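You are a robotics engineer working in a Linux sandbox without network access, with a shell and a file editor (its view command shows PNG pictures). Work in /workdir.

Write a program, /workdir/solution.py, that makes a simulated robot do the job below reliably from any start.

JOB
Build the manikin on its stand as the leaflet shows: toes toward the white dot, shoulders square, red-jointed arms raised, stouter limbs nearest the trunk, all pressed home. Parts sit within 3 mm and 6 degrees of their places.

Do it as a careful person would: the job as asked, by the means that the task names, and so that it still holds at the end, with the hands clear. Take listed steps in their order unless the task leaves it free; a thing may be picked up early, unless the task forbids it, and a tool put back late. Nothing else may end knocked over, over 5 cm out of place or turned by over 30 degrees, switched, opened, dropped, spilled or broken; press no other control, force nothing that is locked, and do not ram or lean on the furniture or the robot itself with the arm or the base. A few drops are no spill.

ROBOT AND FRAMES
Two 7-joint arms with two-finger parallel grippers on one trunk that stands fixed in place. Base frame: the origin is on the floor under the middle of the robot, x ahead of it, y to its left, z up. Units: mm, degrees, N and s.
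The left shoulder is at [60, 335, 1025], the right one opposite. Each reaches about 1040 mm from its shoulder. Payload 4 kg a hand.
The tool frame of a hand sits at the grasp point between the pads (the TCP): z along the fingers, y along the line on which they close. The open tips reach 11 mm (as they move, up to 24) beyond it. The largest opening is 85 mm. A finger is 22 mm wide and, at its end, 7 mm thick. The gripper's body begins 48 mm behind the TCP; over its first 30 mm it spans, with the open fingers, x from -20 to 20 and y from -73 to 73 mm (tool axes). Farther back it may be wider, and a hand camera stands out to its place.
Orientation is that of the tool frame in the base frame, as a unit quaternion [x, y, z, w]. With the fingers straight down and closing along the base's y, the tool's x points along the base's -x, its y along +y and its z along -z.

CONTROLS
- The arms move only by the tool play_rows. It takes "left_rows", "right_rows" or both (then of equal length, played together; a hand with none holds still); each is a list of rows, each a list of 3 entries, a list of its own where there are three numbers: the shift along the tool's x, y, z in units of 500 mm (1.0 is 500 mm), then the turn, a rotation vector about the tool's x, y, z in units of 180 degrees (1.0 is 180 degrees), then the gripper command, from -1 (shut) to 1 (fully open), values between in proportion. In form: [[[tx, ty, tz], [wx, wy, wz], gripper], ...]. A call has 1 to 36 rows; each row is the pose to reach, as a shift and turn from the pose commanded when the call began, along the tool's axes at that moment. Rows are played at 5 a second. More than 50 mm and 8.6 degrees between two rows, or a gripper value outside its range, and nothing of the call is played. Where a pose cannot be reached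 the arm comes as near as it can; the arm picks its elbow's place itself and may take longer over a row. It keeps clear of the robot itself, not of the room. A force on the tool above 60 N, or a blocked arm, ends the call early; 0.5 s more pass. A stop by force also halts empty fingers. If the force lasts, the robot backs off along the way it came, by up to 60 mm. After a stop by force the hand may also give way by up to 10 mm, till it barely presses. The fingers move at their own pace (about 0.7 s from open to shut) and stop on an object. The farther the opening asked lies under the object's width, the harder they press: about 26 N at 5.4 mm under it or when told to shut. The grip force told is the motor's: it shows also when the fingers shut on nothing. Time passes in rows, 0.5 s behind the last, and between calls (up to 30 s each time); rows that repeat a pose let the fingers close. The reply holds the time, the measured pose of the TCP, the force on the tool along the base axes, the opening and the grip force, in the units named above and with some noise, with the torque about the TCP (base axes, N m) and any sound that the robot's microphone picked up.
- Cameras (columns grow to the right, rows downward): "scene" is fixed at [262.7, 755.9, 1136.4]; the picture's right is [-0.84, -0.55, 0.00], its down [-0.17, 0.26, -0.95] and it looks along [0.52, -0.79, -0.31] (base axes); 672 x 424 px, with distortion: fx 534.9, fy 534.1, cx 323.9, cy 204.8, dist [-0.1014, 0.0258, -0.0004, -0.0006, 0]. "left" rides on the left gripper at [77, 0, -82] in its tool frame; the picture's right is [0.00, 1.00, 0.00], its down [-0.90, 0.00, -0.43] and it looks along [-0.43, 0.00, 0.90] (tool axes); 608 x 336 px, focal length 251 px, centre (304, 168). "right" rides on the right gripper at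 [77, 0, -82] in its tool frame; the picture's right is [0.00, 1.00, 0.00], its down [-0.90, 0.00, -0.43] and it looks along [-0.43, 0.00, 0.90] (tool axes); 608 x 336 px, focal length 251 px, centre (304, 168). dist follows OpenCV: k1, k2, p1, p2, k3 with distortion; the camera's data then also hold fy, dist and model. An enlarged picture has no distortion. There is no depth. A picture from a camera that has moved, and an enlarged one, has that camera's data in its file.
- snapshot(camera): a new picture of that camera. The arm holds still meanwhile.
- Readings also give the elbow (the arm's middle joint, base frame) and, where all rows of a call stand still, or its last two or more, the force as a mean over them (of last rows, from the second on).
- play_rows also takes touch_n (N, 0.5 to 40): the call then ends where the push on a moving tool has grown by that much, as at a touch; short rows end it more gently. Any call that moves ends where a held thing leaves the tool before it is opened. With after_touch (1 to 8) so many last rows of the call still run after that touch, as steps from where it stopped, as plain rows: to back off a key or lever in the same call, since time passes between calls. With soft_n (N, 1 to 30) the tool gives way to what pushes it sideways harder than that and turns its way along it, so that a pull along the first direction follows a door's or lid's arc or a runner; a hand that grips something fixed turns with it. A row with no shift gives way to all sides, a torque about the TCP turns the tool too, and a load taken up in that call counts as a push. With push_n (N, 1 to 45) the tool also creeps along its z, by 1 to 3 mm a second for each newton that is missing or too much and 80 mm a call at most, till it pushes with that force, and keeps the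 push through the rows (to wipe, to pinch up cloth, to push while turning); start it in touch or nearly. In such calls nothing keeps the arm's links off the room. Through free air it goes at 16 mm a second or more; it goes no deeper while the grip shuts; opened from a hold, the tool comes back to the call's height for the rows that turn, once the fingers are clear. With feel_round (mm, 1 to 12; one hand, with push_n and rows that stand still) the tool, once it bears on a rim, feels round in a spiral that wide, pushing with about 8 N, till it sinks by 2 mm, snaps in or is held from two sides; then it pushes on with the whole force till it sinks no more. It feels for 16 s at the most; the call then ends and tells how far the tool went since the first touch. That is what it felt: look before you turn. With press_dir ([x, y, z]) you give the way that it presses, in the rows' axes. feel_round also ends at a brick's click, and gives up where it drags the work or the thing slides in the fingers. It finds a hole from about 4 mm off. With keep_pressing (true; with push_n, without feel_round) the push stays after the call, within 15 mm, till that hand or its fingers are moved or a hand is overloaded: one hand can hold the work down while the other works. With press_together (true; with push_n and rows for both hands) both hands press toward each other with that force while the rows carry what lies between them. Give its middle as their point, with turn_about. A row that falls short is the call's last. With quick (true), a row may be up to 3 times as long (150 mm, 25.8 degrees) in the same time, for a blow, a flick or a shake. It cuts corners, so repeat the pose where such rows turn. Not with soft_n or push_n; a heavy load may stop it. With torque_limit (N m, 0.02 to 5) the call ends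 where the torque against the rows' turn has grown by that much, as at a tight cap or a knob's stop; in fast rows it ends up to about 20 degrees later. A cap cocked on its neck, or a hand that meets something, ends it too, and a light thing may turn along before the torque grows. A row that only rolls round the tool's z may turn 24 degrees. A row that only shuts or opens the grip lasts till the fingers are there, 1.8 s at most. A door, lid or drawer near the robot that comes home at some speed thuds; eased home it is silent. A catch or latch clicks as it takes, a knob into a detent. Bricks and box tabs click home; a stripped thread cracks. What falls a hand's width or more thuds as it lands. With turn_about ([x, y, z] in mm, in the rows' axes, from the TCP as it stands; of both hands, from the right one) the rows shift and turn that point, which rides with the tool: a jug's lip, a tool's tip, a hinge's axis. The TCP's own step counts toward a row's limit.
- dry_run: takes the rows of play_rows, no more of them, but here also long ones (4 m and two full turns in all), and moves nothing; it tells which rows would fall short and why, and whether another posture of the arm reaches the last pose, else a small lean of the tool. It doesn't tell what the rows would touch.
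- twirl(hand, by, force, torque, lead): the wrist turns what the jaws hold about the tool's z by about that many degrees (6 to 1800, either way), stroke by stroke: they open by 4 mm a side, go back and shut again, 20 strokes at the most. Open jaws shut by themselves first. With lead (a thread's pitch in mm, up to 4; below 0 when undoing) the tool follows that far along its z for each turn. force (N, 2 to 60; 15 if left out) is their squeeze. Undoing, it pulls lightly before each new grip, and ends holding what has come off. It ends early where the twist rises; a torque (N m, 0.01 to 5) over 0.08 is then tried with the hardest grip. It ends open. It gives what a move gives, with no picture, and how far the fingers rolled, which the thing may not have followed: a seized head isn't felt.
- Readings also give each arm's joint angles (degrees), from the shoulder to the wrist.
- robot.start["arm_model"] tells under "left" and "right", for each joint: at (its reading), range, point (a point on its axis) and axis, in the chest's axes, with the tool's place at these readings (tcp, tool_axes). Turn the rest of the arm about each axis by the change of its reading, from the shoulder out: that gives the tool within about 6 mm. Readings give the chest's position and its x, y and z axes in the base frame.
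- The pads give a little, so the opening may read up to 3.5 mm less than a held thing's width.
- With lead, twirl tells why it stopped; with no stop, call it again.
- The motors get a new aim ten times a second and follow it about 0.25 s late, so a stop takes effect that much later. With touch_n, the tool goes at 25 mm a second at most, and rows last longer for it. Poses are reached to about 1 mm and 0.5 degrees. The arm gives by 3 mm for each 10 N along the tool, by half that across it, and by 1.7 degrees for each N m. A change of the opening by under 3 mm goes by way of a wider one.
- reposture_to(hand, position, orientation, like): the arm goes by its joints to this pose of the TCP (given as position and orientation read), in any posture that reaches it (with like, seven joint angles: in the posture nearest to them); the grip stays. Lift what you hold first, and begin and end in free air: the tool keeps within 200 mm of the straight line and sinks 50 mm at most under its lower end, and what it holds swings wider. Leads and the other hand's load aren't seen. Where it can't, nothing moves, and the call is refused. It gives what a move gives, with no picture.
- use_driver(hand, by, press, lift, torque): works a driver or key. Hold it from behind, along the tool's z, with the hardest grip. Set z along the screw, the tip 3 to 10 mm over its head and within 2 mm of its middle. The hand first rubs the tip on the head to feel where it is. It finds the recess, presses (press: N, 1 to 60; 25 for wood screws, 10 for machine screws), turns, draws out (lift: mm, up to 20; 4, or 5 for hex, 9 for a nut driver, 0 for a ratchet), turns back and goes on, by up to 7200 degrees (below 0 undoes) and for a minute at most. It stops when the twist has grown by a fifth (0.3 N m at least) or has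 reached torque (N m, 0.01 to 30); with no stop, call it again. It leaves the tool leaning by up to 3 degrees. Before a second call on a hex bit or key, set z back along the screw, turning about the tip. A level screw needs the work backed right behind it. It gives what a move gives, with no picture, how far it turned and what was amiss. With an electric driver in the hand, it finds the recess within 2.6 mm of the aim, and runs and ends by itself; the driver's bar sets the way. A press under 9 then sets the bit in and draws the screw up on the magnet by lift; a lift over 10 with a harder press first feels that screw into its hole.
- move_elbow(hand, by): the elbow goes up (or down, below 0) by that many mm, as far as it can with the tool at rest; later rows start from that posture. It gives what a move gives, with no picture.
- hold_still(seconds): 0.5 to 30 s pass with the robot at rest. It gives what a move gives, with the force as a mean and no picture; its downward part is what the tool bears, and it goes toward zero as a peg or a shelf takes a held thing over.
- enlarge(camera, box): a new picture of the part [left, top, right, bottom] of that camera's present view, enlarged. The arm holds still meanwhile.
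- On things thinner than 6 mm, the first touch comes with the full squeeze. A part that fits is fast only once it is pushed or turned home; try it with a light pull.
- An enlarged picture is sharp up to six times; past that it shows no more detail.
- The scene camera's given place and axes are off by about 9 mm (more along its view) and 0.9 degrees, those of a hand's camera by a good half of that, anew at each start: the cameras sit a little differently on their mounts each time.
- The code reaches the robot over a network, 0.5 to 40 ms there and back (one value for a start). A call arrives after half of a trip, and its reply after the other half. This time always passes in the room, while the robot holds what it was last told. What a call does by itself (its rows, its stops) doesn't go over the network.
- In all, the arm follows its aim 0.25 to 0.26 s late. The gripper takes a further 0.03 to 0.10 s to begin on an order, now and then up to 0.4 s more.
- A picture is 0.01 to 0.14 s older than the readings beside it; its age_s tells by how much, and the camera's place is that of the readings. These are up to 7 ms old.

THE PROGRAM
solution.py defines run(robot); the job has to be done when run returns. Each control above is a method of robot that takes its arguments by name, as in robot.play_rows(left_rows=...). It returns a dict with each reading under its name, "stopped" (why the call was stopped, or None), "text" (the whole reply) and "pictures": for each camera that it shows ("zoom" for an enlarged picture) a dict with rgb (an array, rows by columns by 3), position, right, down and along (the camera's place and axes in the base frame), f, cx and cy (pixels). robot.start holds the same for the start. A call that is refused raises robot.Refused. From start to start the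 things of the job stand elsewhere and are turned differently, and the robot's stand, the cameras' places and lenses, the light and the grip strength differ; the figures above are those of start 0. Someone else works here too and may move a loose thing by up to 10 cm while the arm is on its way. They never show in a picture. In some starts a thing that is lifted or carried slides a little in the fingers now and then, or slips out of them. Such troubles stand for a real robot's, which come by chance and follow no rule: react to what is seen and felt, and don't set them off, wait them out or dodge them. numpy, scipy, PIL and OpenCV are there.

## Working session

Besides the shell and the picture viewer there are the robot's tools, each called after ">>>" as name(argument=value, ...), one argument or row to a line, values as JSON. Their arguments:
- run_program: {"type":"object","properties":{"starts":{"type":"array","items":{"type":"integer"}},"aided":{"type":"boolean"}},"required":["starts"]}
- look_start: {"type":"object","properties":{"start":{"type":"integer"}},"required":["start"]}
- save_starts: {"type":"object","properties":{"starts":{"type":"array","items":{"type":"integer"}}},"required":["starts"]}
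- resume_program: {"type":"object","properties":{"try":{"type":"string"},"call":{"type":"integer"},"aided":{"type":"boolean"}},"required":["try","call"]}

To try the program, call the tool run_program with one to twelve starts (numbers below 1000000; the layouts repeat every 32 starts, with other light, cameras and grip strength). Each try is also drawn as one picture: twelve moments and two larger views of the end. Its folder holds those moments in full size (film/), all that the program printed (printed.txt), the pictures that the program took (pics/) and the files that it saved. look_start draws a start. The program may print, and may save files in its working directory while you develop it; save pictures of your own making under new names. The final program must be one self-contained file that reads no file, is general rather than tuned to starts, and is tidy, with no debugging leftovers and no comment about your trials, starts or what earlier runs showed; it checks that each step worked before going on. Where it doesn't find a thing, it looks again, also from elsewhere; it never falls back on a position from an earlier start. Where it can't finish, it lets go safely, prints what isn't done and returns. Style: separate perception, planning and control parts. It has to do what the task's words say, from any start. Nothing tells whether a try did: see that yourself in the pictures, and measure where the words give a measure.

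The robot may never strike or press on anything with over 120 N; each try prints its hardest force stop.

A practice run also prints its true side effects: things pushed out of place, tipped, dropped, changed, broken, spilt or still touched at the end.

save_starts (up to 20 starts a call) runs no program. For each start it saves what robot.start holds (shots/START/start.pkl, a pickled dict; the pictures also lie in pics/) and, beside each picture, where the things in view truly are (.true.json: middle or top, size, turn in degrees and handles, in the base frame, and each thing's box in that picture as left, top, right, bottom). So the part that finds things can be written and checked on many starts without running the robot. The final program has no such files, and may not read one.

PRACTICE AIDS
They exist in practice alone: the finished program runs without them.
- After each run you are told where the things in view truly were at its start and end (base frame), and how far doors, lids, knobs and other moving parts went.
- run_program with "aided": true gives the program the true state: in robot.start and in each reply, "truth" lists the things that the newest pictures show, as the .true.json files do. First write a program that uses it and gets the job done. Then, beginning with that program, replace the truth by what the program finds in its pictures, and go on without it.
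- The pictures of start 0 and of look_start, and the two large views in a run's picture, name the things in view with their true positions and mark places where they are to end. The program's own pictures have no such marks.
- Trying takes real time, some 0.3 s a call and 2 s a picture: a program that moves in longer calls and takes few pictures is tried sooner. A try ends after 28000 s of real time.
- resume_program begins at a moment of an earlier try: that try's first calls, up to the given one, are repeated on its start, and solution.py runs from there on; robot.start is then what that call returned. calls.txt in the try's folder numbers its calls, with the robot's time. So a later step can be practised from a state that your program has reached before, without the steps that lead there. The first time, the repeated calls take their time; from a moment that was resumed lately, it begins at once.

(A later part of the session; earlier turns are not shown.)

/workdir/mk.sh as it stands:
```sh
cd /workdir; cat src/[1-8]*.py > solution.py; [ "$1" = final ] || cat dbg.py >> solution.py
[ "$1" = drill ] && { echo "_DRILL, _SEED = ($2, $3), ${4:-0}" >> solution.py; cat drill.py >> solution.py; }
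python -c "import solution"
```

```bash
cd /workdir && sed -n 271,520p src/6_job.py; cat dbg.py
```

```text
        seat, known = figure.seat(place), figure.parts.get(place)
        part, doubt = known or Body(kind, shift(2 * UP) @ seat), 1 if known else 2
        others = [body for body in figure.bodies if body is not part] + self.work.hands
        found = fit(part, views, [0.8, 0.8, 1.3 * doubt, 0.3, 0.3, 2 * doubt ** 2 * kind.turn_per_mm], others)
        gap = found.body.pose[2, 3] - seat[2, 3]
        if found.good:
            if gap > 2.5 or not known:
                self.unpressed.add(place)
            figure.put(place, kind, figure.twist(found.body), max(gap, 0) * (place in self.unpressed))
        elif known and found.hits and found.support < 0.4:
            del figure.parts[place]

    def inspect(self):
        """Looks the figure over from the bottom up, also at the next free pins, on which a slipped part may have dropped."""
        work, figure, watched = self.work, self.work.figure, -np.inf
        for kind, height, across in LEAFLET:
            places = [(x, height) for x in across]
            for place in places:
                if not figure.bearers(place):
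                    figure.parts.pop(place, None)
            next_up = [free for _, frees in figure.open_steps()[:1] for free in frees]
            places = [place for place in places if figure.bearers(place) and (place in figure.parts or place in next_up)]
            if places and height > watched + 30:
                watched = height + 60
                for arm in work.arms.values():
                    work.watch(arm, apply(figure.stand.pose, watched * UP))
            views = work.look(np.vstack([apply(figure.seat(place), kind.points) for place in places])) if places else []
            for place in places:
                self.examine(place, kind, views)

    # ----- handling

    def prepare(self, arm, tools, goal):
        """Sends the other arm to watch the goal from where it is in the way of none of the tool's poses."""
        arm.reach.shunned += tools
        busy = [tool @ shift(0, 0, -distance) for tool in tools for distance in (0, APPROACH)]
        self.work.watch(self.work.other(arm), goal[:3, 3] + 15 * UP, busy)

    def take(self, arm, move):
        """Closes in on a part, measuring it on the way, and grips it."""
        part, grasp = move.part, move.grasp
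        part.pose, arm.opening = move.taken, grasp.width + OPEN_TO_PICK
        for distance in (APPROACH, 45):
            self.work.travel(arm, arm.reach.drawn_in(part.pose @ grasp.tool @ shift(0, 0, -distance)), part.pose @ grasp.tool)
            self.see_part(arm, part)
        tool = part.pose @ grasp.tool
        arm.go(*[tool @ shift(0, 0, -distance) for distance in (35, 20, 5, 0)], touch_n=6)
        arm.settle(tool, (1, 0.4, 1))
        arm.grip(part.kind, grasp)

    def pick(self, arm, move):
        self.take(arm, move)
        self.work.loose.remove(move.part)
        self.begun, self.retried = True, False
        arm.go(shift(25 * UP) @ arm.pose, step=10)

    def mount(self, arm, place, goal):
        """Brings the held part to its place, where its pose is to be about goal, and presses it home.

        A hand's turn can't be told well between the fingers, so it is only put on loosely for now."""
        work, figure, kind = self.work, self.work.figure, arm.held.kind
        spin = frame((inverse(figure.seat(place)) @ goal)[:3, :3])
        lift = shift((21 if kind is HIP else 14) * UP)

        def at_seat():
            return figure.seat(place) @ spin @ inverse(arm.held.pose)

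        def turn_needed():
            return np.linalg.norm(step_of(inverse(arm.pose) @ at_seat())[3:])

        work.travel(arm, halt_before(arm.reach, arm.pose, lift @ at_seat(), arm.width, arm.held, work.bodies, work.ground), at_seat())
        self.see_bearers(work.other(arm).zoom([goal[:3, 3] - 25 * UP, goal[:3, 3] + 10 * UP], 25), place)
        for _ in range(3):
            work.travel(arm, stand_off(lift @ at_seat(), arm.width, arm.held, work.bodies, work.ground))
            self.aim(arm, place)
            if kind is HAND and turn_needed() > 20:
                spin = frame((inverse(figure.seat(place)) @ levelled(arm.load.pose))[:3, :3])
            if turn_needed() > 30 or clearance(at_seat(), gripper_boxes(arm.width), figure.bodies, work.ground) < -0.5:
                raise Setback(f"the {kind.name} has slid too far in the fingers")
            arm.go(lift @ at_seat(), step=15)
            insertion = Insertion(arm, at_seat(), loosely=kind is HAND)
            if insertion.find_pin():
                return self.leave(arm, place, insertion.home)
            arm.go(lift @ at_seat(), step=5)
        raise Setback(f"the {kind.name} does not find its pin")

    def leave(self, arm, place, home):
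        """Lets go of a part on its pin, and looks at how it sits."""
        figure, kind = self.work.figure, arm.held.kind
        figure.put(place, kind, figure.twist(arm.load))
        self.unpressed.add(place)
        arm.let_go(OPEN_TO_PICK if kind is HAND else OPEN_TO_RELEASE)
        arm.withdraw()
        if home or arm.snaps > 0:
            self.unpressed.remove(place)
        self.examine(place, kind, self.work.look(figure.parts[place].points))
        if place not in figure.parts:
            raise Setback(f"the {kind.name} is not seen at its place")

    def reseat(self, place):
        """Grips a part that sits loose on its pin, and turns it square, raised off its catch, or presses it home."""
        work, figure = self.work, self.work.figure
        seat, part = figure.seat(place), figure.parts[place]
        self.reseated[place] += 1
        move = plan_turn(work.reaches, part, -figure.twist(part), work.bodies, work.ground)
        if move is None:
            return
        arm, grasp = work.arms[move.hand], move.grasp
        self.prepare(arm, [move.taken @ grasp.tool, move.left @ grasp.tool], seat)
        self.take(arm, move)
        twist = figure.twist(part) if part.kind is not HIP else 0
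        squared = frame((part.pose @ turn("z", -twist))[:3, :3], (*part.pose[:2, 3], seat[2, 3]))
        try:
            if abs(twist) > 2:
                turns = [turn("z", angle) for angle in np.linspace(0, -twist, int(abs(twist) / 3) + 2)]
                arm.go(*[shift(2.5 * UP) @ part.pose @ turned @ grasp.tool for turned in turns])
            only_turn = abs(twist) > 5 and self.reseated[place] < RESEATS - 1
            insertion = Insertion(arm, squared @ grasp.tool, again=self.reseated[place] > 1, loosely=only_turn)
            insertion.press()
        except Setback:
            arm.let_go()
            raise
        self.leave(arm, place, insertion.home)
        if abs(twist) > 2 and not arm.snaps:
            raise Setback(f"the stand may have turned with the {part.kind.name}")

    def set_down(self, arm, pose):
        """Lowers the held part till it touches, at about that pose, and lets go."""
        tool = pose @ inverse(arm.held.pose)
        self.work.travel(arm, shift(30 * UP) @ tool, tool)
        rest = arm.force
        arm.follow([shift(-10 * UP) @ tool], step=2.5, touch_n=1.5)
        arm.unload(rest)
        arm.let_go(OPEN_TO_RELEASE + 4)
        arm.withdraw()

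    def put_away(self, arm):
        """Sets the held part down on free ground: upright if that can be done."""
        work, kind = self.work, arm.held.kind
        grasp, spot = Grasp(inverse(arm.held.pose), arm.width), free_spot(arm.reach.side, work.bodies, work.ground)
        poses = (plan_leaving(arm.reach, grasp, kind.set_down(held, spot) @ alike(kind), work.bodies, work.ground)[1]
                 for held, _ in ways_to_set_down(kind))
        hanging = kind.set_down(leaning(0, 30) @ frame(arm.held.pose[:3, :3]), spot)
        self.set_down(arm, next((pose for pose in poses if pose is not None), hanging))

    def carry_on(self, arm):
        """Mounts the part that the arm still holds after a setback, or else puts it away."""
        work, kind = self.work, arm.held.kind
        grasp = Grasp(inverse(arm.held.pose), arm.width)
        options = [(*plan_leaving(arm.reach, grasp, work.figure.seat(place) @ alike(kind), work.bodies, work.ground), place)
                   for due, places in work.figure.open_steps()[:1] if due is kind for place in places]
        _, goal, place = min(options, key=lambda option: option[0], default=(0, None, None))
        if goal is None or self.retried:
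            self.put_away(arm)
            raise Setback(f"the {kind.name} was put down to be taken anew")
        self.retried = True
        self.prepare(arm, [goal @ grasp.tool], goal)
        self.mount(arm, place, goal)

    def add_part(self, kind, places):
        work = self.work
        parts = [body for body in work.loose if body.kind is kind]
        if not parts:
            raise Missing(f"no {kind.name} is to be seen")
        seats = [work.figure.seat(place) for place in places]
        move, index = plan_step(work.reaches, parts, seats, work.bodies, work.ground)
        move = move or plan_relay(work.reaches, parts[0], seats, work.bodies, work.ground)
        move = move or plan_rescue(work.reaches, parts[0], work.bodies, work.ground)
        if move is None:
            raise Setback(f"no {kind.name} can be taken")
        arm = work.arms[move.hand]
        self.prepare(arm, [move.taken @ move.grasp.tool, move.left @ move.grasp.tool], seats[index or 0])
        self.pick(arm, move)
        if index is None:
            self.set_down(arm, move.left)
            raise Setback(f"the {kind.name} was laid out for a better grasp")
        self.mount(arm, places[index], move.left)

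    # ----- the order of the work

    def next_task(self):
        """What is to be done next, as a method and its arguments; None if nothing is."""
        tasks = [(self.carry_on, arm) for arm in self.work.arms.values() if arm.held]
        tasks += [(self.reseat, place) for place in self.work.figure.parts if place in self.unpressed and self.reseated[place] < RESEATS]
        tasks += [(self.add_part, *step) for step in self.work.figure.open_steps()]
        return tasks[0] if tasks else None

    def take_stock(self):
        """Takes the hands out of the work and looks at everything anew."""
        work = self.work
        if work.figure is None:
            work.set_up()
        for arm in work.arms.values():
            if arm.pose[0, 3] > 560:
                arm.follow([shift(20 * UP) @ arm.pose if arm.held else arm.pose @ shift(0, 0, -40)], step=8)
        if not any(work.find_figure() for _ in work.tour()):
            raise Setback("the stand is not to be seen")
        if self.begun:
            self.inspect()
        if work.figure.open_steps():
            work.survey()

    def build(self):
        """Adds part after part.  After a setback, and at the end, it looks at everything anew."""
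        setbacks = 0
        for _ in range(5 * PATIENCE):
            try:
                self.take_stock()
                if not self.next_task():
                    return
                while task := self.next_task():
                    self.perform(*task)
                    setbacks = 0
            except Setback as setback:
                print(f"Looking again: {setback}.")
                setbacks += 3 if isinstance(setback, Missing) else 1
                if setbacks > PATIENCE:
                    return

    def perform(self, method, *arguments):
        method(*arguments)
        for arm in self.work.arms.values():
            arm.reach.shunned = []

    def finish(self):
        """Lets go of what is held, takes the hands clear, and tells what isn't done."""
        work = self.work
        if work.figure is None:
            print("Not done: the stand was not found.")
            return
        faults = [f"one {kind.name} is not mounted" for kind, places in work.figure.open_steps() for _ in places]
        faults += [f"one {part.kind.name} is not square and home" for place, part in work.figure.parts.items()
                   if place in self.unpressed or abs(work.figure.twist(part)) > 6]
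        for arm in work.arms.values():
            try:
                if arm.held:
                    self.put_away(arm)
                work.travel(arm, work.lookout(arm, 0, work.ground.table + 60))
            except Setback as setback:
                faults.append(str(setback))
        print("Not done: " + "; ".join(faults) + "." if faults else "The manikin is built.")


def run(robot):
    builder = Builder(robot)
    builder.build()
    builder.finish()


# ---- development only
import pickle as _pk, time as _tm, traceback as _tb, sys as _sys, os as _os
np.set_printoptions(precision=2, suppress=True, linewidth=170)
_fit, _run, _N = fit, run, [0]
_LOG = open('log.txt', 'w', buffering=1)
_print = print
def print(*a, **k):
    _print(*a, file=_LOG, **k)
    if str(a[0]).startswith(('Looking again', 'Not done', 'The man', 'DROP', 'TWIST', 'RESEAT')): _print(*a)
def _draw(view, b, others, txt):
    im = np.clip(view.rgb, 0, 255).astype(np.uint8).copy()
    o = trace(b, view, others)
    if len(o.points):
        px = view.project(apply(b.pose, o.points)); off, ok = view.edges(px, o.normals, 3); ok &= abs(off) < 2
        for p, k in zip(px, ok): cv2.circle(im, tuple((p * 16).astype(int).tolist()), 12, (0, 255, 0) if k else (255, 0, 255), -1, cv2.LINE_AA, 4)
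    cv2.putText(im, txt, (4, 14), 0, .5, (255, 255, 0), 1, cv2.LINE_AA)
    return im
def fit(body, views, spread, others=(), about=None, wide=True):
    f = _fit(body, views, spread, others, about, wide)
    who = _sys._getframe(1).f_code.co_name
    if who not in ('find_standing', 'find_stand', 'tumble', 'recognise', 'find_fallen', 'find_tcp'):
        _N[0] += 1
        A = shift(body.centre) if about is None else about
        print(f'  fit{_N[0]} {who} {body.kind.name}', step_of(inverse(A) @ f.body.pose @ inverse(body.pose) @ A), '%.2f' % f.support, [(len(h), int(100 * h.mean())) for h in f.hits], 'at', f.body.pose[:3, 3], 'tilt %.1f' % angle_between(f.body.pose[:3, 2], UP))
        if views: cv2.imwrite(f'fit{_N[0]:03}.jpg', np.hstack([_draw(v, f.body, others, f'{_N[0]} {who} {body.kind.name}') for v in views])[..., ::-1])
        _pk.dump((body.kind.name, body.pose, [v._pic for v in views], [v.mount for v in views and []], [(v.mount.step, v.mount.offset) for v in views], spread, about, wide, [(o.kind.name, o.pose, o.kind.points if o.kind.name == 'fingers' else None) for o in others]), open(f'fit{_N[0]:03}.pkl', 'wb'))
    return f
_vinit = View.__init__
def _vi(s, picture, mount):
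    _vinit(s, picture, mount); s._pic = picture
View.__init__ = _vi
_note = Arm.note
def _n(s, r):
    ex = [x for x in r['text'].split('\n') if x and not x.startswith(('stop', 'left_', 'right_', 'chest', 'time_s', 'left joints', 'right joints'))]
    if ex or r['stopped']: print('   >>', s.name, r['time_s'], _sys._getframe(2).f_code.co_name, (r['stopped'] or '')[:70], ex)
    if s.held and 'left the tool' in (r['stopped'] or ''): print('  SLIP', s.held.kind.name, r[s.name + '_position'])
    return _note(s, r)
Arm.note = _n
_ps = plan_step
def plan_step(*a, **k):
    m, i = r = _ps(*a, **k)
    if m:
        t, l = m.taken @ m.grasp.tool, m.left @ m.grasp.tool
        print(f'PLAN {m.part.kind.name} {m.hand} at {m.part.centre.round()} az {bearing(t[:3,2]):.0f} {bearing(l[:3,2]):.0f} lean {angle_between(t[:3,2],-UP):.0f} {angle_between(l[:3,2],-UP):.0f} w {m.grasp.width:.1f} cost {m.grasp.cost:.1f} {m.cost:.1f}')
    else: print('PLAN none')
    return r
_pr = plan_relay
def plan_relay(*a):
    m = _pr(*a)
    if m:
        t, l = m.taken @ m.grasp.tool, m.left @ m.grasp.tool
        print(f'RELAY {m.part.kind.name} {m.hand} at {m.part.centre.round()} to {m.left[:3,3].round()} az {bearing(t[:3,2]):.0f} {bearing(l[:3,2]):.0f} lean {angle_between(t[:3,2],-UP):.0f} {angle_between(l[:3,2],-UP):.0f} cost {m.cost:.1f}')
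    return m
_rp = Arm.reposture
def _r2(s, pose, like):
    print('  reposture', s.name, s.read('joint angles').round(), like.round()); r = _rp(s, pose, like); print('   ->', r); return r
Arm.reposture = _r2
_cf = Arm.can_follow
def _c2(s, way):
    ok = _cf(s, way)
    if not ok: print('  cannot', s.name, s.read('joint angles').round(), len(way), s.robot.dry_run(**s.rows(way))['text'][:260])
    return ok
Arm.can_follow = _c2
_cal = calibrate
def calibrate(s, m):
    r = _cal(s, m); print('CAL', len(s), step_of(r[0].pose), round(r[1], 2), m[0].step, m[1].step, m[1].offset); return r
_su = Workplace.set_up
def _su2(s):
    _su(s); print('TCP', *[apply(CAMERA_MOUNT @ pose_of(a.mount.step), a.mount.tcp) for a in s.arms.values()])
Workplace.set_up = _su2
_id = find_standing
def find_standing(v, p, *a):
    b = _id(v, p, *a); print('  id', p.spot.round(), b and (b.kind.name, b.centre.round())); return b
_ff = find_fallen
def find_fallen(views, spot, kinds, ground, others):
    _N[0] += 1; n = _N[0]; t0 = _tm.process_time(); _FF[:] = []
    b = _ff(views, spot, kinds, ground, others)
    print(f'  FALLEN{n}', spot.round(), len(views), [k.name for k in kinds][:4], np.array(_FF), b and (b.kind.name, b.centre.round(1), 'tilt %.0f' % angle_between(b.pose[:3, 2], UP), 'gap %.1f' % (b.points[:, 2] - ground.level(b.points)).min()), 'cpu %.0f' % (_tm.process_time() - t0))
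    if kinds:
        T = [_draw(v, b, others, f'{n} {b.kind.name}') if b else np.clip(v.rgb, 0, 255).astype(np.uint8) for v in views]
        cv2.imwrite(f'fallen{n:03}.jpg', np.hstack([t[:, 136:472] for t in T])[..., ::-1])
        with open(f'fallen{n:03}.pkl', 'wb') as f:
            p = _P(f); p.seen = {}; p.dump(([(v._pic, v.mount) for v in views], spot, kinds, ground, others))
    return b
_FF = []
_tu = tumble
def tumble(*a):
    f = _tu(*a); _FF.append(f.support); return f
_prs = plan_rescue
def plan_rescue(*a):
    m = _prs(*a)
    if m:
        t, l = m.taken @ m.grasp.tool, m.left @ m.grasp.tool
        print(f'RESCUE {m.part.kind.name} {m.hand} at {m.part.centre.round()} to {m.left[:3,3].round()} az {bearing(t[:3,2]):.0f} {bearing(l[:3,2]):.0f} lean {angle_between(t[:3,2],-UP):.0f} w {m.grasp.width:.0f} skew {angle_between(m.grasp.tool[:3,1], UP):.0f} cost {m.cost:.1f}')
    else: print('RESCUE none')
    return m
_sf = Arm.set_fingers
def _s(s, o):
    _sf(s, o); print('  fingers', s.name, round(o, 1), s.width, s.read('grip_force'), s.force, s.read('joint angles').round(), s.reading['time_s'])
Arm.set_fingers = _s
_CALLS = [0]
class _R:
    def __init__(s, r): s._r = r; s.start = r.start; s.Refused = r.Refused
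    def __getattr__(s, n):
        f = getattr(s._r, n)
        def g(**k):
            _CALLS[0] += 1
            r = f(**k)
            if r.get('truth') and n == 'snapshot': _TRUTH.append(r['truth'])
            return r
        return g
_KINDS = {k.name: k for k in PARTS + [STAND] + [v for v in list(globals().values()) if isinstance(v, Kind)]}
class _P(_pk.Pickler):
    def persistent_id(s, o):
        if isinstance(o, Kind) and _KINDS.get(o.name) is o: return ('K', o.name)
        if isinstance(o, _R): return ('R', 0)
        if isinstance(o, type) and globals().get(o.__name__) is o: return ('C', o.__name__)
        if isinstance(o, (Kind, Piece, Body, Ground, Mount, Arm, Builder, Reach, Joints, Workplace, Figure)): 
            if id(o) not in s.seen:
                s.seen[id(o)] = o; return ('N', id(o), type(o).__name__, o.__dict__)
            return ('O', id(o))
class _U(_pk.Unpickler):
    def persistent_load(s, p):
        if p[0] == 'K': return _KINDS[p[1]]
        if p[0] == 'R': return s.robot
        if p[0] == 'C': return globals()[p[1]]
        o = s.seen.setdefault(p[1], None)
        if o is None: o = s.seen[p[1]] = object.__new__(globals()[p[2]])
        if p[0] == 'N': o.__dict__.update(p[3])
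        return o
def _save(b):
    with open(f'state{_CALLS[0]:04}.pkl', 'wb') as f:
        p = _P(f); p.seen = {}; p.dump((b, {k: {**v, 'rgb': v['rgb'][:, :, :1] * 0} for k, v in b.work.arms['left'].robot.start['pictures'].items() if k != 'scene'}))
    print('STATE', _CALLS[0], len(b.work.figure.parts))
def _load(name, robot):
    u = _U(open(name, 'rb')); u.seen = {}; u.robot = robot
    return u.load()
_ap = Builder.perform
def _a(s, m, *a):
    _save(s)
    if m.__name__ == 'reseat': print(' RESEAT', s.work.figure.parts[a[0]].kind.name, '%.1f' % s.work.figure.twist(s.work.figure.parts[a[0]]), a[0] in s.unpressed)
    return _ap(s, m, *a)
Builder.perform = _a
_ex = Builder.examine
def _e(s, place, kind, views):
    _ex(s, place, kind, views); p = s.work.figure.parts.get(place)
    print('  DEV', kind.name, place, p and round(float(s.work.figure.twist(p)), 1), place in s.unpressed)
Builder.examine = _e
_ea = Arm.ease
def _e2(s, rest, down):
    r = _ea(s, rest, down); ins = _sys._getframe(1).f_locals.get('self')
    print('    ', ins.offset if isinstance(ins, Insertion) else 'unload', r.round(1), s.width, s.snaps); return r
Arm.ease = _e2
_ip = Insertion.press
def _p(s):
    print('  above', s.offset); return _ip(s)
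Insertion.press = _p
_lm = Ground.lay_mats
def _l2(s, mats):
    print('  MATS', [(m.centre[:2].round(1), round(float(bearing(m.pose[:3, 0])), 1), np.ptp(m.kind.points, axis=0)[:2].round()) for m in mats]); _lm(s, mats)
Ground.lay_mats = _l2
_sv = Workplace.survey
def _s3(s):
    _sv(s); print('  SURVEY wanted', {k.name: n for k, n in s.wanted().items()}, 'lying', [(b.kind.name, b.centre.round(), round(float(angle_between(b.pose[:3, 2], UP)))) for b in s.loose if not b.upright])
    seen = {}
    for t in _TRUTH[-40:]:
        for x in t: seen[x['name']] = seen.get(x['name'], set()) | {(tuple(x.get('centre', ())), x.get('yaw'))}
    for k in list(s.wanted()) + [b.kind for b in s.loose if not b.upright]: print('  TRUTH', k.name, seen.get('manikin ' + k.name))
    del _TRUTH[:]
Workplace.survey = _s3
_TRUTH = []
def run(robot):
    robot = _R(robot); t0 = _tm.time()
    try:
        if robot.start['time_s'] > 1:
            name = open('/workdir/resume.txt').read().strip()
            b, pics = _load(name, robot); _CALLS[0] = int(name[-8:-4])
            robot.start['pictures'] = pics
            for a in b.work.arms.values(): a.reading = robot.start
            b.build(); b.finish()
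        else: _run(robot)
    except Exception: print(_tb.format_exc()); _print(_tb.format_exc()[-150:])
    print('REAL', round(_tm.time() - t0), 'CPU', round(_tm.process_time()))
```

```bash
cd /workdir && ls runs | tail -40 && du -sh runs/* | sort -h | tail -8; sh mk.sh
```

```text
033_start11
033_start12
033_start13
033_start2
033_start4
033_start5
033_start6
033_start7
033_start8
034_start32
034_start33
034_start36
034_start37
034_start44
034_start45
034_start46
034_start47
034_start48
034_start49
034_start50
034_start51
035_start10
035_start11
035_start12
035_start13
035_start15
035_start17
035_start4
035_start46
035_start5
035_start6
035_start7
037_start10
037_start17
037_start33
037_start4
037_start44
037_start46
037_start47
037_start50
26M	runs/034_start50
73M	runs/035_start4
78M	runs/035_start7
81M	runs/035_start17
162M	runs/035_start15
217M	runs/035_start12
254M	runs/035_start46
367M	runs/035_start10
```

>>> run_program(
  starts=[46,50,64,65,66,67,72,73,74,75,80,83],
)

```text
start 46: the program ran to its end; ended at 801 s after 689 calls; force stops 0; side effects: none; picture: runs/038_start46/film.png
truly, at the start (base frame, mm): manikin stand middle [731.0, -47.0, 753.0], turned -97.0 degrees; manikin hip block middle [740.0, 280.0, 764.0], turned -75.0 degrees; manikin foot middle [669.0, 209.0, 759.0], turned -75.0 degrees; manikin shin middle [763.0, 193.0, 775.0], turned -75.0 degrees; manikin thigh middle [716.0, 367.0, 779.0], turned -75.0 degrees; manikin foot middle [648.0, -206.0, 759.0], turned -77.0 degrees; manikin shin middle [736.0, -197.0, 775.0], turned -77.0 degrees; manikin thigh middle [775.0, -372.0, 779.0], turned -77.0 degrees; manikin waist ball middle [649.0, 307.0, 760.0], turned -75.0 degrees; manikin chest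 middle [755.0, -285.0, 772.0], turned -77.0 degrees; manikin head middle [688.0, -351.0, 767.0], turned -77.0 degrees; manikin upper arm middle [689.0, 162.0, 771.0], turned -75.0 degrees; manikin forearm middle [636.0, 355.0, 768.0], turned -75.0 degrees; manikin hand middle [662.0, 259.0, 762.0], turned -75.0 degrees; manikin upper arm middle [677.0, -302.0, 771.0], turned -77.0 degrees; manikin forearm middle [699.0, -400.0, 768.0], turned -77.0 degrees
truly, at the end (base frame, mm): manikin stand middle [731.0, -47.0, 753.0], turned -97.0 degrees; manikin hip block middle [737.0, -48.0, 876.0], turned -97.0 degrees; manikin foot middle [731.0, -34.0, 769.0], turned -98.0 degrees; manikin shin middle [738.0, -35.0, 797.0], turned -92.0 degrees; manikin thigh middle [738.0, -35.0, 846.0], turned -102.0 degrees; manikin foot middle [728.0, -59.0, 769.0], turned -98.0 degrees; manikin shin middle [735.0, -60.0, 797.0], turned -15.0 degrees; manikin thigh middle [735.0, -60.0, 846.0], turned -5.0 degrees; manikin waist ball middle [737.0, -48.0, 894.0], turned -145.0 degrees; manikin chest middle [737.0, -48.0, 921.0], turned -97.0 degrees; manikin head middle [737.0, -48.0, 955.0], turned -53.0 degrees; manikin upper arm middle [740.0, -21.0, 954.0], turned -132.0 degrees; manikin forearm middle [740.0, -21.0, 988.0], turned -102.0 degrees; manikin hand middle [740.0, -21.0, 1013.0], turned -98.0 degrees; manikin upper arm middle [733.0, -74.0, 954.0], turned 6.0 degrees; manikin forearm middle [733.0, -74.0, 988.0], turned -47.0 degrees
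The manikin is built.

start 50: the program ran to its end; ended at 835 s after 711 calls; force stops 0; side effects: none; picture: runs/038_start50/film.png
truly, at the start (base frame, mm): manikin stand middle [756.0, -4.0, 753.0], turned -85.0 degrees; manikin hip block middle [754.0, 283.0, 764.0], turned -83.0 degrees; manikin foot middle [673.0, 223.0, 759.0], turned -83.0 degrees; manikin shin middle [764.0, 193.0, 775.0], turned -83.0 degrees; manikin thigh middle [743.0, 372.0, 779.0], turned -83.0 degrees; manikin foot middle [672.0, -204.0, 759.0], turned -96.0 degrees; manikin shin middle [758.0, -223.0, 775.0], turned -96.0 degrees; manikin thigh middle [740.0, -402.0, 779.0], turned -96.0 degrees; manikin waist ball middle [669.0, 323.0, 760.0], turned -83.0 degrees; manikin chest middle [749.0, -312.0, 772.0], turned -96.0 degrees; manikin head middle [664.0, -354.0, 767.0], turned -96.0 degrees; manikin upper arm middle [686.0, 174.0, 771.0], turned -83.0 degrees; manikin forearm middle [663.0, 373.0, 768.0], turned -83.0 degrees; manikin hand middle [674.0, 274.0, 762.0], turned -83.0 degrees; manikin upper arm middle [669.0, -305.0, 771.0], turned -96.0 degrees; manikin forearm middle [660.0, -404.0, 768.0], turned -96.0 degrees
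truly, at the end (base frame, mm): manikin stand middle [756.0, -4.0, 753.0], turned -85.0 degrees; manikin hip block middle [762.0, -3.0, 876.0], turned -86.0 degrees; manikin foot middle [754.0, 9.0, 769.0], turned -87.0 degrees; manikin shin middle [761.0, 9.0, 797.0], turned -148.0 degrees; manikin thigh middle [761.0, 9.0, 846.0], turned -158.0 degrees; manikin foot middle [756.0, -16.0, 769.0], turned -87.0 degrees; manikin shin middle [763.0, -16.0, 797.0], turned -80.0 degrees; manikin thigh middle [763.0, -16.0, 846.0], turned -60.0 degrees; manikin waist ball middle [762.0, -3.0, 894.0], turned -122.0 degrees; manikin chest middle [762.0, -3.0, 921.0], turned -87.0 degrees; manikin head middle [762.0, -3.0, 955.0], turned -62.0 degrees; manikin upper arm middle [760.0, 23.0, 954.0], turned -141.0 degrees; manikin forearm middle [760.0, 23.0, 988.0], turned -99.0 degrees; manikin hand middle [760.0, 23.0, 1013.0], turned -85.0 degrees; manikin upper arm middle [763.0, -30.0, 954.0], turned -30.0 degrees; manikin forearm middle [763.0, -30.0, 988.0], turned -49.0 degrees
The manikin is built.

start 64: the program ran to its end; ended at 808 s after 696 calls; force stops 0; side effects: none; picture: runs/038_start64/film.png
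truly, at the start (base frame, mm): manikin stand middle [765.0, -31.0, 753.0], turned -111.0 degrees; manikin hip block middle [745.0, 263.0, 764.0], turned -82.0 degrees; manikin foot middle [665.0, 202.0, 759.0], turned -82.0 degrees; manikin shin middle [757.0, 174.0, 775.0], turned -82.0 degrees; manikin thigh middle [733.0, 353.0, 779.0], turned -82.0 degrees; manikin foot middle [692.0, -207.0, 759.0], turned -95.0 degrees; manikin shin middle [778.0, -224.0, 775.0], turned -95.0 degrees; manikin thigh middle [762.0, -404.0, 779.0], turned -95.0 degrees; manikin waist ball middle [659.0, 302.0, 760.0], turned -82.0 degrees; manikin chest middle [770.0, -314.0, 772.0], turned -95.0 degrees; manikin head middle [686.0, -357.0, 767.0], turned -95.0 degrees; manikin upper arm middle [679.0, 154.0, 771.0], turned -82.0 degrees; manikin forearm middle [652.0, 352.0, 768.0], turned -82.0 degrees; manikin hand middle [665.0, 253.0, 762.0], turned -82.0 degrees; manikin upper arm middle [691.0, -307.0, 771.0], turned -95.0 degrees; manikin forearm middle [682.0, -407.0, 768.0], turned -95.0 degrees
truly, at the end (base frame, mm): manikin stand middle [765.0, -31.0, 753.0], turned -111.0 degrees; manikin hip block middle [771.0, -34.0, 876.0], turned -111.0 degrees; manikin foot middle [769.0, -19.0, 769.0], turned -112.0 degrees; manikin shin middle [775.0, -22.0, 797.0], turned -94.0 degrees; manikin thigh middle [775.0, -22.0, 846.0], turned -103.0 degrees; manikin foot middle [760.0, -43.0, 769.0], turned -112.0 degrees; manikin shin middle [766.0, -45.0, 797.0], turned -46.0 degrees; manikin thigh middle [766.0, -45.0, 846.0], turned -26.0 degrees; manikin waist ball middle [771.0, -34.0, 894.0], turned -124.0 degrees; manikin chest middle [771.0, -34.0, 921.0],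 turned -112.0 degrees; manikin head middle [771.0, -33.0, 954.0], turned -77.0 degrees; manikin upper arm middle [781.0, -9.0, 954.0], turned -134.0 degrees; manikin forearm middle [761.0, -58.0, 988.0], turned -134.0 degrees; manikin hand middle [781.0, -9.0, 1013.0], turned -111.0 degrees; manikin upper arm middle [761.0, -58.0, 954.0], turned -27.0 degrees; manikin forearm middle [781.0, -9.0, 988.0], turned -56.0 degrees
The manikin is built.

start 65: the program ran to its end; ended at 822 s after 693 calls; force stops 0; side effects: none; picture: runs/038_start65/film.png
truly, at the start (base frame, mm): manikin stand middle [755.0, -56.0, 753.0], turned -92.0 degrees; manikin hip block middle [756.0, 286.0, 764.0], turned -81.0 degrees; manikin foot middle [678.0, 222.0, 759.0], turned -81.0 degrees; manikin shin middle [771.0, 197.0, 775.0], turned -81.0 degrees; manikin thigh middle [742.0, 375.0, 779.0], turned -81.0 degrees; manikin foot middle [671.0, -203.0, 759.0], turned -93.0 degrees; manikin shin middle [757.0, -217.0, 775.0], turned -93.0 degrees; manikin thigh middle [748.0, -397.0, 779.0], turned -93.0 degrees; manikin waist ball middle [669.0, 322.0, 760.0], turned -81.0 degrees; manikin chest middle [753.0, -307.0, 772.0], turned -93.0 degrees; manikin head middle [670.0, -353.0, 767.0], turned -93.0 degrees; manikin upper arm middle [693.0, 174.0, 771.0], turned -81.0 degrees; manikin forearm middle [661.0, 372.0, 768.0], turned -81.0 degrees; manikin hand middle [677.0, 273.0, 762.0], turned -81.0 degrees; manikin upper arm middle [673.0, -303.0, 771.0], turned -93.0 degrees; manikin forearm middle [668.0, -403.0, 768.0], turned -93.0 degrees
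truly, at the end (base frame, mm): manikin stand middle [755.0, -56.0, 753.0], turned -92.0 degrees; manikin hip block middle [762.0, -56.0, 876.0], turned -92.0 degrees; manikin foot middle [755.0, -44.0, 769.0], turned -93.0 degrees; manikin shin middle [762.0, -44.0, 797.0], turned -144.0 degrees; manikin thigh middle [762.0, -44.0, 846.0], turned -113.0 degrees; manikin foot middle [754.0, -69.0, 769.0], turned -93.0 degrees; manikin shin middle [761.0, -69.0, 797.0], turned -86.0 degrees; manikin thigh middle [761.0, -69.0, 846.0], turned -5.0 degrees; manikin waist ball middle [762.0, -56.0, 894.0], turned -119.0 degrees; manikin chest middle [762.0, -56.0, 921.0], turned -93.0 degrees; manikin head middle [762.0, -56.0, 954.0], turned -76.0 degrees; manikin upper arm middle [763.0, -30.0, 954.0], turned -144.0 degrees; manikin forearm middle [763.0, -30.0, 988.0], turned -94.0 degrees; manikin hand middle [763.0, -30.0, 1013.0], turned -92.0 degrees; manikin forearm middle [760.0, -83.0, 988.0], turned -64.0 degrees; manikin hand middle [761.0, -83.0, 1013.0], turned -93.0 degrees
The manikin is built.

start 66: the program ran to its end; ended at 787 s after 678 calls; force stops 0; side effects: none; picture: runs/038_start66/film.png
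truly, at the start (base frame, mm): manikin stand middle [736.0, -30.0, 753.0], turned -79.0 degrees; manikin hip block middle [752.0, 282.0, 764.0], turned -99.0 degrees; manikin foot middle [657.0, 247.0, 759.0], turned -99.0 degrees; manikin shin middle [737.0, 193.0, 775.0], turned -99.0 degrees; manikin thigh middle [766.0, 371.0, 779.0], turned -99.0 degrees; manikin foot middle [686.0, -188.0, 759.0], turned -89.0 degrees; manikin shin middle [773.0, -196.0, 775.0], turned -89.0 degrees; manikin thigh middle [778.0, -376.0, 779.0], turned -89.0 degrees; manikin waist ball middle [681.0, 344.0, 760.0], turned -99.0 degrees; manikin chest middle [776.0, -286.0, 772.0], turned -89.0 degrees; manikin head middle [697.0, -338.0, 767.0], turned -89.0 degrees; manikin upper arm middle [656.0, 196.0, 771.0], turned -99.0 degrees; manikin forearm middle [689.0, 394.0, 768.0], turned -99.0 degrees; manikin hand middle [673.0, 295.0, 762.0], turned -99.0 degrees; manikin upper arm middle [696.0, -288.0, 771.0], turned -89.0 degrees; manikin forearm middle [698.0, -388.0, 768.0], turned -89.0 degrees
truly, at the end (base frame, mm): manikin stand middle [736.0, -30.0, 753.0], turned -79.0 degrees; manikin hip block middle [742.0, -29.0, 876.0], turned -80.0 degrees; manikin foot middle [733.0, -18.0, 769.0], turned -79.0 degrees; manikin shin middle [740.0, -16.0, 797.0], turned -159.0 degrees; manikin thigh middle [740.0, -16.0, 846.0], turned -168.0 degrees; manikin foot middle [738.0, -42.0, 769.0], turned -79.0 degrees; manikin shin middle [745.0, -41.0, 797.0], turned -78.0 degrees; manikin thigh middle [745.0, -41.0, 846.0], turned -68.0 degrees; manikin waist ball middle [742.0, -29.0, 894.0], turned -142.0 degrees; manikin chest middle [742.0, -29.0, 921.0], turned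 -79.0 degrees; manikin head middle [742.0, -28.0, 955.0], turned -67.0 degrees; manikin upper arm middle [737.0, -3.0, 954.0], turned -168.0 degrees; manikin forearm middle [737.0, -3.0, 988.0], turned -137.0 degrees; manikin hand middle [737.0, -3.0, 1013.0], turned -79.0 degrees; manikin upper arm middle [747.0, -55.0, 954.0], turned -7.0 degrees; manikin forearm middle [747.0, -55.0, 988.0], turned -57.0 degrees
The manikin is built.

start 67: the program ran to its end; ended at 959 s after 851 calls; force stops 0; side effects: none; picture: runs/038_start67/film.png
truly, at the start (base frame, mm): manikin stand middle [738.0, -55.0, 753.0], turned -90.0 degrees; manikin hip block middle [760.0, 276.0, 764.0], turned -75.0 degrees; manikin foot middle [689.0, 205.0, 759.0], turned -75.0 degrees; manikin shin middle [783.0, 189.0, 775.0], turned -75.0 degrees; manikin thigh middle [737.0, 363.0, 779.0], turned -75.0 degrees; manikin foot middle [648.0, -203.0, 759.0], turned -82.0 degrees; manikin shin middle [736.0, -200.0, 775.0], turned -82.0 degrees; manikin thigh middle [762.0, -378.0, 779.0], turned -82.0 degrees; manikin waist ball middle [670.0, 304.0, 760.0], turned -75.0 degrees; manikin chest middle [749.0, -289.0, 772.0], turned -82.0 degrees; manikin head middle [677.0, -351.0, 767.0], turned -82.0 degrees; manikin upper arm middle [708.0, 158.0, 771.0], turned -75.0 degrees; manikin forearm middle [657.0, 352.0, 768.0], turned -75.0 degrees; manikin hand middle [683.0, 255.0, 762.0], turned -75.0 degrees; manikin upper arm middle [670.0, -301.0, 771.0], turned -82.0 degrees; manikin forearm middle [684.0, -400.0, 768.0], turned -82.0 degrees
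truly, at the end (base frame, mm): manikin stand middle [738.0, -55.0, 753.0], turned -90.0 degrees; manikin hip block middle [745.0, -55.0, 876.0], turned -90.0 degrees; manikin foot middle [737.0, -42.0, 769.0], turned -91.0 degrees; manikin shin middle [744.0, -42.0, 797.0], turned -145.0 degrees; manikin thigh middle [744.0, -42.0, 846.0], turned -155.0 degrees; manikin foot middle [737.0, -67.0, 769.0], turned -90.0 degrees; manikin shin middle [744.0, -67.0, 797.0], turned -72.0 degrees; manikin thigh middle [744.0, -67.0, 846.0], turned -62.0 degrees; manikin waist ball middle [745.0, -55.0, 894.0], turned -125.0 degrees; manikin chest middle [745.0, -55.0, 921.0], turned -90.0 degrees; manikin head middle [745.0, -54.0, 954.0], turned -61.0 degrees; manikin upper arm middle [744.0, -28.0, 954.0], turned -125.0 degrees; manikin forearm middle [744.0, -28.0, 988.0], turned -127.0 degrees; manikin hand middle [744.0, -28.0, 1013.0], turned -90.0 degrees; manikin upper arm middle [744.0, -81.0, 954.0], turned -22.0 degrees; manikin forearm middle [744.0, -81.0, 988.0], turned -53.0 degrees
Looking again: the stand may have turned with the hand.
The manikin is built.

start 72: the program ran to its end; ended at 2048 s after 1853 calls; force stops 0; side effects: none; picture: runs/038_start72/film.png
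truly, at the start (base frame, mm): manikin stand middle [743.0, -2.0, 753.0], turned -89.0 degrees; manikin hip block middle [740.0, 281.0, 764.0], turned -78.0 degrees; manikin foot middle [665.0, 214.0, 759.0], turned -78.0 degrees; manikin shin middle [759.0, 193.0, 775.0], turned -78.0 degrees; manikin thigh middle [722.0, 369.0, 779.0], turned -78.0 degrees; manikin foot middle [660.0, -211.0, 759.0], turned -92.0 degrees; manikin shin middle [747.0, -224.0, 775.0], turned -92.0 degrees; manikin thigh middle [742.0, -404.0, 779.0], turned -92.0 degrees; manikin waist ball middle [652.0, 314.0, 760.0], turned -78.0 degrees; manikin chest middle [744.0, -314.0, 772.0], turned -92.0 degrees; manikin head middle [663.0, -361.0, 767.0], turned -92.0 degrees; manikin upper arm middle [683.0, 167.0, 771.0], turned -78.0 degrees; manikin forearm middle [641.0, 363.0, 768.0], turned -78.0 degrees; manikin hand middle [662.0, 265.0, 762.0], turned -78.0 degrees; manikin upper arm middle [664.0, -311.0, 771.0], turned -92.0 degrees; manikin forearm middle [661.0, -411.0, 768.0], turned -92.0 degrees
truly, at the end (base frame, mm): manikin stand middle [743.0, -2.0, 753.0], turned -89.0 degrees; manikin hip block middle [749.0, -2.0, 876.0], turned -89.0 degrees; manikin foot middle [741.0, 11.0, 769.0], turned -89.0 degrees; manikin shin middle [749.0, 11.0, 797.0], turned -148.0 degrees; manikin thigh middle [749.0, 11.0, 846.0], turned -157.0 degrees; manikin foot middle [742.0, -14.0, 769.0], turned -89.0 degrees; manikin shin middle [749.0, -14.0, 797.0], turned -81.0 degrees; manikin thigh middle [749.0, -14.0, 846.0], turned -53.0 degrees; manikin waist ball middle [749.0, -2.0, 894.0], turned -141.0 degrees; manikin chest middle [749.0, -2.0, 921.0], turned -89.0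 degrees; manikin head middle [749.0, -2.0, 954.0], turned -50.0 degrees; manikin forearm middle [748.0, 25.0, 988.0], turned -106.0 degrees; manikin hand middle [602.0, 49.0, 744.0], turned 79.0 degrees; manikin upper arm middle [749.0, -28.0, 954.0], turned -9.0 degrees; manikin forearm middle [749.0, -28.0, 988.0], turned -60.0 degrees; manikin hand middle [749.0, -28.0, 1013.0], turned -89.0 degrees
Looking again: the hip block slipped out of the fingers.
Looking again: no hip block is to be seen.
Looking again: no hip block is to be seen.
Looking again: the hand is not seen at its place.
Looking again: the hand was laid out for a better grasp.
Looking again: the hand is not where it was.
Looking again: the fingers missed the hand.
Looking again: no hand is to be seen.
Looking again: the fingers missed the hand.
Looking again: the fingers missed the hand.
Looking again: the fingers missed the hand.
Not done: one hand is not mounted.

start 73: the program ran to its end; ended at 821 s after 682 calls; force stops 0; side effects: none; picture: runs/038_start73/film.png
truly, at the start (base frame, mm): manikin stand middle [764.0, 11.0, 753.0], turned -122.0 degrees; manikin hip block middle [767.0, 282.0, 764.0], turned -93.0 degrees; manikin foot middle [678.0, 236.0, 759.0], turned -93.0 degrees; manikin shin middle [763.0, 192.0, 775.0], turned -93.0 degrees; manikin thigh middle [771.0, 372.0, 779.0], turned -93.0 degrees; manikin foot middle [649.0, -212.0, 759.0], turned -78.0 degrees; manikin shin middle [736.0, -204.0, 775.0], turned -78.0 degrees; manikin thigh middle [774.0, -380.0, 779.0], turned -78.0 degrees; manikin waist ball middle [690.0, 336.0, 760.0], turned -93.0 degrees; manikin chest middle [755.0, -292.0, 772.0], turned -78.0 degrees; manikin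 head middle [687.0, -358.0, 767.0], turned -78.0 degrees; manikin upper arm middle [683.0, 186.0, 771.0], turned -93.0 degrees; manikin forearm middle [692.0, 386.0, 768.0], turned -93.0 degrees; manikin hand middle [688.0, 286.0, 762.0], turned -93.0 degrees; manikin upper arm middle [677.0, -309.0, 771.0], turned -78.0 degrees; manikin forearm middle [697.0, -406.0, 768.0], turned -78.0 degrees
truly, at the end (base frame, mm): manikin stand middle [764.0, 11.0, 753.0], turned -122.0 degrees; manikin hip block middle [769.0, 8.0, 876.0], turned -121.0 degrees; manikin foot middle [770.0, 22.0, 769.0], turned -122.0 degrees; manikin shin middle [776.0, 18.0, 797.0], turned -100.0 degrees; manikin thigh middle [776.0, 19.0, 846.0], turned -115.0 degrees; manikin foot middle [757.0, 1.0, 769.0], turned -123.0 degrees; manikin shin middle [763.0, -3.0, 797.0], turned -40.0 degrees; manikin thigh middle [763.0, -3.0, 846.0], turned -20.0 degrees; manikin waist ball middle [769.0, 8.0, 894.0], turned -115.0 degrees; manikin chest middle [769.0, 8.0, 921.0], turned -122.0 degrees; manikin head middle [769.0, 8.0, 955.0], turned -50.0 degrees; manikin upper arm middle [783.0, 31.0, 954.0], turned -154.0 degrees; manikin forearm middle [783.0, 31.0, 988.0], turned -125.0 degrees; manikin hand middle [783.0, 31.0, 1013.0], turned -122.0 degrees; manikin forearm middle [755.0, -14.0, 988.0], turned -41.0 degrees; manikin hand middle [755.0, -14.0, 1013.0], turned -121.0 degrees
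The manikin is built.

start 74: the program ran to its end; ended at 794 s after 685 calls; force stops 0; side effects: none; picture: runs/038_start74/film.png
truly, at the start (base frame, mm): manikin stand middle [743.0, -10.0, 753.0], turned -101.0 degrees; manikin hip block middle [776.0, 271.0, 764.0], turned -91.0 degrees; manikin foot middle [688.0, 222.0, 759.0], turned -91.0 degrees; manikin shin middle [775.0, 181.0, 775.0], turned -91.0 degrees; manikin thigh middle [777.0, 361.0, 779.0], turned -91.0 degrees; manikin foot middle [657.0, -190.0, 759.0], turned -86.0 degrees; manikin shin middle [745.0, -194.0, 775.0], turned -86.0 degrees; manikin thigh middle [757.0, -374.0, 779.0], turned -86.0 degrees; manikin waist ball middle [697.0, 322.0, 760.0], turned -91.0 degrees; manikin chest middle [751.0, -284.0, 772.0], turned -86.0 degrees; manikin head middle [674.0, -339.0, 767.0], turned -86.0 degrees; manikin upper arm middle [695.0, 172.0, 771.0], turned -91.0 degrees; manikin forearm middle [697.0, 372.0, 768.0], turned -91.0 degrees; manikin hand middle [696.0, 272.0, 762.0], turned -91.0 degrees; manikin upper arm middle [671.0, -290.0, 771.0], turned -86.0 degrees; manikin forearm middle [678.0, -389.0, 768.0], turned -86.0 degrees
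truly, at the end (base frame, mm): manikin stand middle [743.0, -10.0, 753.0], turned -101.0 degrees; manikin hip block middle [749.0, -11.0, 876.0], turned -101.0 degrees; manikin foot middle [745.0, 2.0, 769.0], turned -101.0 degrees; manikin shin middle [752.0, 1.0, 797.0], turned -101.0 degrees; manikin thigh middle [752.0, 1.0, 846.0], turned -112.0 degrees; manikin foot middle [740.0, -22.0, 769.0], turned -100.0 degrees; manikin shin middle [747.0, -24.0, 797.0], turned -28.0 degrees; manikin thigh middle [747.0, -24.0, 846.0], turned -17.0 degrees; manikin waist ball middle [749.0, -11.0, 894.0], turned -112.0 degrees; manikin chest middle [749.0, -11.0, 921.0], turned -101.0 degrees; manikin head middle [749.0, -11.0, 954.0], turned -57.0 degrees; manikin upper arm middle [754.0, 15.0, 954.0], turned -161.0 degrees; manikin forearm middle [744.0, -37.0, 988.0], turned -122.0 degrees; manikin hand middle [754.0, 15.0, 1013.0], turned -101.0 degrees; manikin upper arm middle [744.0, -37.0, 954.0], turned -7.0 degrees; manikin forearm middle [754.0, 15.0, 988.0], turned -47.0 degrees
The manikin is built.

start 75: the program ran to its end; ended at 842 s after 706 calls; force stops 0; side effects: none; picture: runs/038_start75/film.png
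truly, at the start (base frame, mm): manikin stand middle [743.0, 11.0, 753.0], turned -72.0 degrees; manikin hip block middle [763.0, 289.0, 764.0], turned -87.0 degrees; manikin foot middle [678.0, 235.0, 759.0], turned -87.0 degrees; manikin shin middle [767.0, 199.0, 775.0], turned -87.0 degrees; manikin thigh middle [759.0, 379.0, 779.0], turned -87.0 degrees; manikin foot middle [674.0, -207.0, 759.0], turned -87.0 degrees; manikin shin middle [762.0, -212.0, 775.0], turned -87.0 degrees; manikin thigh middle [771.0, -392.0, 779.0], turned -87.0 degrees; manikin waist ball middle [681.0, 335.0, 760.0], turned -87.0 degrees; manikin chest middle [766.0, -302.0, 772.0], turned -87.0 degrees; manikin head middle [689.0, -356.0, 767.0], turned -87.0 degrees; manikin upper arm middle [687.0, 185.0, 771.0], turned -87.0 degrees; manikin forearm middle [678.0, 385.0, 768.0], turned -87.0 degrees; manikin hand middle [683.0, 285.0, 762.0], turned -87.0 degrees; manikin upper arm middle [686.0, -306.0, 771.0], turned -87.0 degrees; manikin forearm middle [692.0, -406.0, 768.0], turned -87.0 degrees
truly, at the end (base frame, mm): manikin stand middle [743.0, 11.0, 753.0], turned -73.0 degrees; manikin hip block middle [749.0, 13.0, 876.0], turned -72.0 degrees; manikin foot middle [738.0, 23.0, 769.0], turned -73.0 degrees; manikin shin middle [745.0, 25.0, 797.0], turned -140.0 degrees; manikin thigh middle [745.0, 25.0, 846.0], turned -150.0 degrees; manikin foot middle [746.0, -1.0, 769.0], turned -74.0 degrees; manikin shin middle [753.0, 1.0, 797.0], turned -70.0 degrees; manikin thigh middle [753.0, 1.0, 846.0], turned -59.0 degrees; manikin waist ball middle [749.0, 13.0, 894.0], turned -129.0 degrees; manikin chest middle [749.0, 13.0, 921.0], turned -73.0 degrees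; manikin head middle [749.0, 13.0, 956.0], turned -60.0 degrees; manikin upper arm middle [741.0, 38.0, 954.0], turned -149.0 degrees; manikin forearm middle [741.0, 38.0, 988.0], turned -121.0 degrees; manikin hand middle [741.0, 38.0, 1013.0], turned -73.0 degrees; manikin upper arm middle [756.0, -12.0, 954.0], turned -10.0 degrees; manikin forearm middle [756.0, -12.0, 988.0], turned -49.0 degrees
The manikin is built.

start 80: the program ran to its end; ended at 806 s after 688 calls; force stops 0; side effects: none; picture: runs/038_start80/film.png
truly, at the start (base frame, mm): manikin stand middle [754.0, 17.0, 753.0], turned -124.0 degrees; manikin hip block middle [759.0, 282.0, 764.0], turned -100.0 degrees; manikin foot middle [664.0, 248.0, 759.0], turned -100.0 degrees; manikin shin middle [743.0, 193.0, 775.0], turned -100.0 degrees; manikin thigh middle [775.0, 370.0, 779.0], turned -100.0 degrees; manikin foot middle [682.0, -193.0, 759.0], turned -94.0 degrees; manikin shin middle [768.0, -209.0, 775.0], turned -94.0 degrees; manikin thigh middle [757.0, -389.0, 779.0], turned -94.0 degrees; manikin waist ball middle [689.0, 345.0, 760.0], turned -100.0 degrees; manikin chest middle [763.0, -299.0, 772.0], turned -94.0 degrees; manikin head middle [680.0, -344.0, 767.0], turned -94.0 degrees; manikin upper arm middle [663.0, 198.0, 771.0], turned -100.0 degrees; manikin forearm middle [698.0, 394.0, 768.0], turned -100.0 degrees; manikin upper arm middle [683.0, -294.0, 771.0], turned -94.0 degrees; manikin forearm middle [677.0, -393.0, 768.0], turned -94.0 degrees; manikin hand middle [686.0, -244.0, 762.0], turned -94.0 degrees
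truly, at the end (base frame, mm): manikin stand middle [754.0, 17.0, 753.0], turned -124.0 degrees; manikin hip block middle [759.0, 14.0, 876.0], turned -125.0 degrees; manikin foot middle [760.0, 29.0, 769.0], turned -124.0 degrees; manikin shin middle [766.0, 24.0, 797.0], turned -114.0 degrees; manikin thigh middle [766.0, 24.0, 846.0], turned -124.0 degrees; manikin foot middle [746.0, 8.0, 769.0], turned -123.0 degrees; manikin shin middle [752.0, 4.0, 797.0], turned -58.0 degrees; manikin thigh middle [752.0, 4.0, 846.0], turned -37.0 degrees; manikin waist ball middle [759.0, 14.0, 894.0], turned -132.0 degrees; manikin chest middle [759.0, 14.0, 921.0], turned -125.0 degrees; manikin head middle [759.0, 15.0, 955.0], turned -69.0 degrees; manikin upper arm middle [774.0, 36.0, 954.0], turned -165.0 degrees; manikin forearm middle [774.0, 36.0, 988.0], turned -134.0 degrees; manikin hand middle [743.0, -7.0, 1013.0], turned -123.0 degrees; manikin upper arm middle [744.0, -7.0, 954.0], turned -38.0 degrees; manikin forearm middle [744.0, -7.0, 988.0], turned -57.0 degrees
The manikin is built.

start 83: the program ran to its end; ended at 833 s after 723 calls; force stops 0; side effects: none; picture: runs/038_start83/film.png
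truly, at the start (base frame, mm): manikin stand middle [760.0, -1.0, 753.0], turned -116.0 degrees; manikin hip block middle [743.0, 284.0, 764.0], turned -89.0 degrees; manikin foot middle [656.0, 233.0, 759.0], turned -89.0 degrees; manikin shin middle [744.0, 194.0, 775.0], turned -89.0 degrees; manikin thigh middle [742.0, 374.0, 779.0], turned -89.0 degrees; manikin foot middle [673.0, -211.0, 759.0], turned -84.0 degrees; manikin shin middle [761.0, -211.0, 775.0], turned -84.0 degrees; manikin thigh middle [781.0, -390.0, 779.0], turned -84.0 degrees; manikin waist ball middle [662.0, 333.0, 760.0], turned -89.0 degrees; manikin chest middle [771.0, -301.0, 772.0], turned -84.0 degrees; manikin head middle [697.0, -359.0, 767.0], turned -84.0 degrees; manikin upper arm middle [664.0, 183.0, 771.0], turned -89.0 degrees; manikin forearm middle [661.0, 383.0, 768.0], turned -89.0 degrees; manikin hand middle [663.0, 283.0, 762.0], turned -89.0 degrees; manikin upper arm middle [691.0, -310.0, 771.0], turned -84.0 degrees; manikin forearm middle [703.0, -409.0, 768.0], turned -84.0 degrees
truly, at the end (base frame, mm): manikin stand middle [760.0, 0.0, 753.0], turned -116.0 degrees; manikin hip block middle [765.0, -3.0, 876.0], turned -116.0 degrees; manikin foot middle [764.0, 11.0, 769.0], turned -115.0 degrees; manikin shin middle [770.0, 8.0, 797.0], turned -103.0 degrees; manikin thigh middle [770.0, 8.0, 846.0], turned -114.0 degrees; manikin foot middle [753.0, -11.0, 769.0], turned -116.0 degrees; manikin shin middle [759.0, -14.0, 797.0], turned -39.0 degrees; manikin thigh middle [759.0, -14.0, 846.0], turned -29.0 degrees; manikin waist ball middle [765.0, -3.0, 894.0], turned -143.0 degrees; manikin chest middle [765.0, -3.0, 921.0], turned -115.0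 degrees; manikin head middle [766.0, -3.0, 955.0], turned -58.0 degrees; manikin upper arm middle [777.0, 21.0, 954.0], turned -153.0 degrees; manikin forearm middle [777.0, 21.0, 988.0], turned -134.0 degrees; manikin hand middle [777.0, 21.0, 1013.0], turned -114.0 degrees; manikin forearm middle [754.0, -27.0, 988.0], turned -49.0 degrees; manikin hand middle [754.0, -27.0, 1013.0], turned -116.0 degrees
The manikin is built.
```

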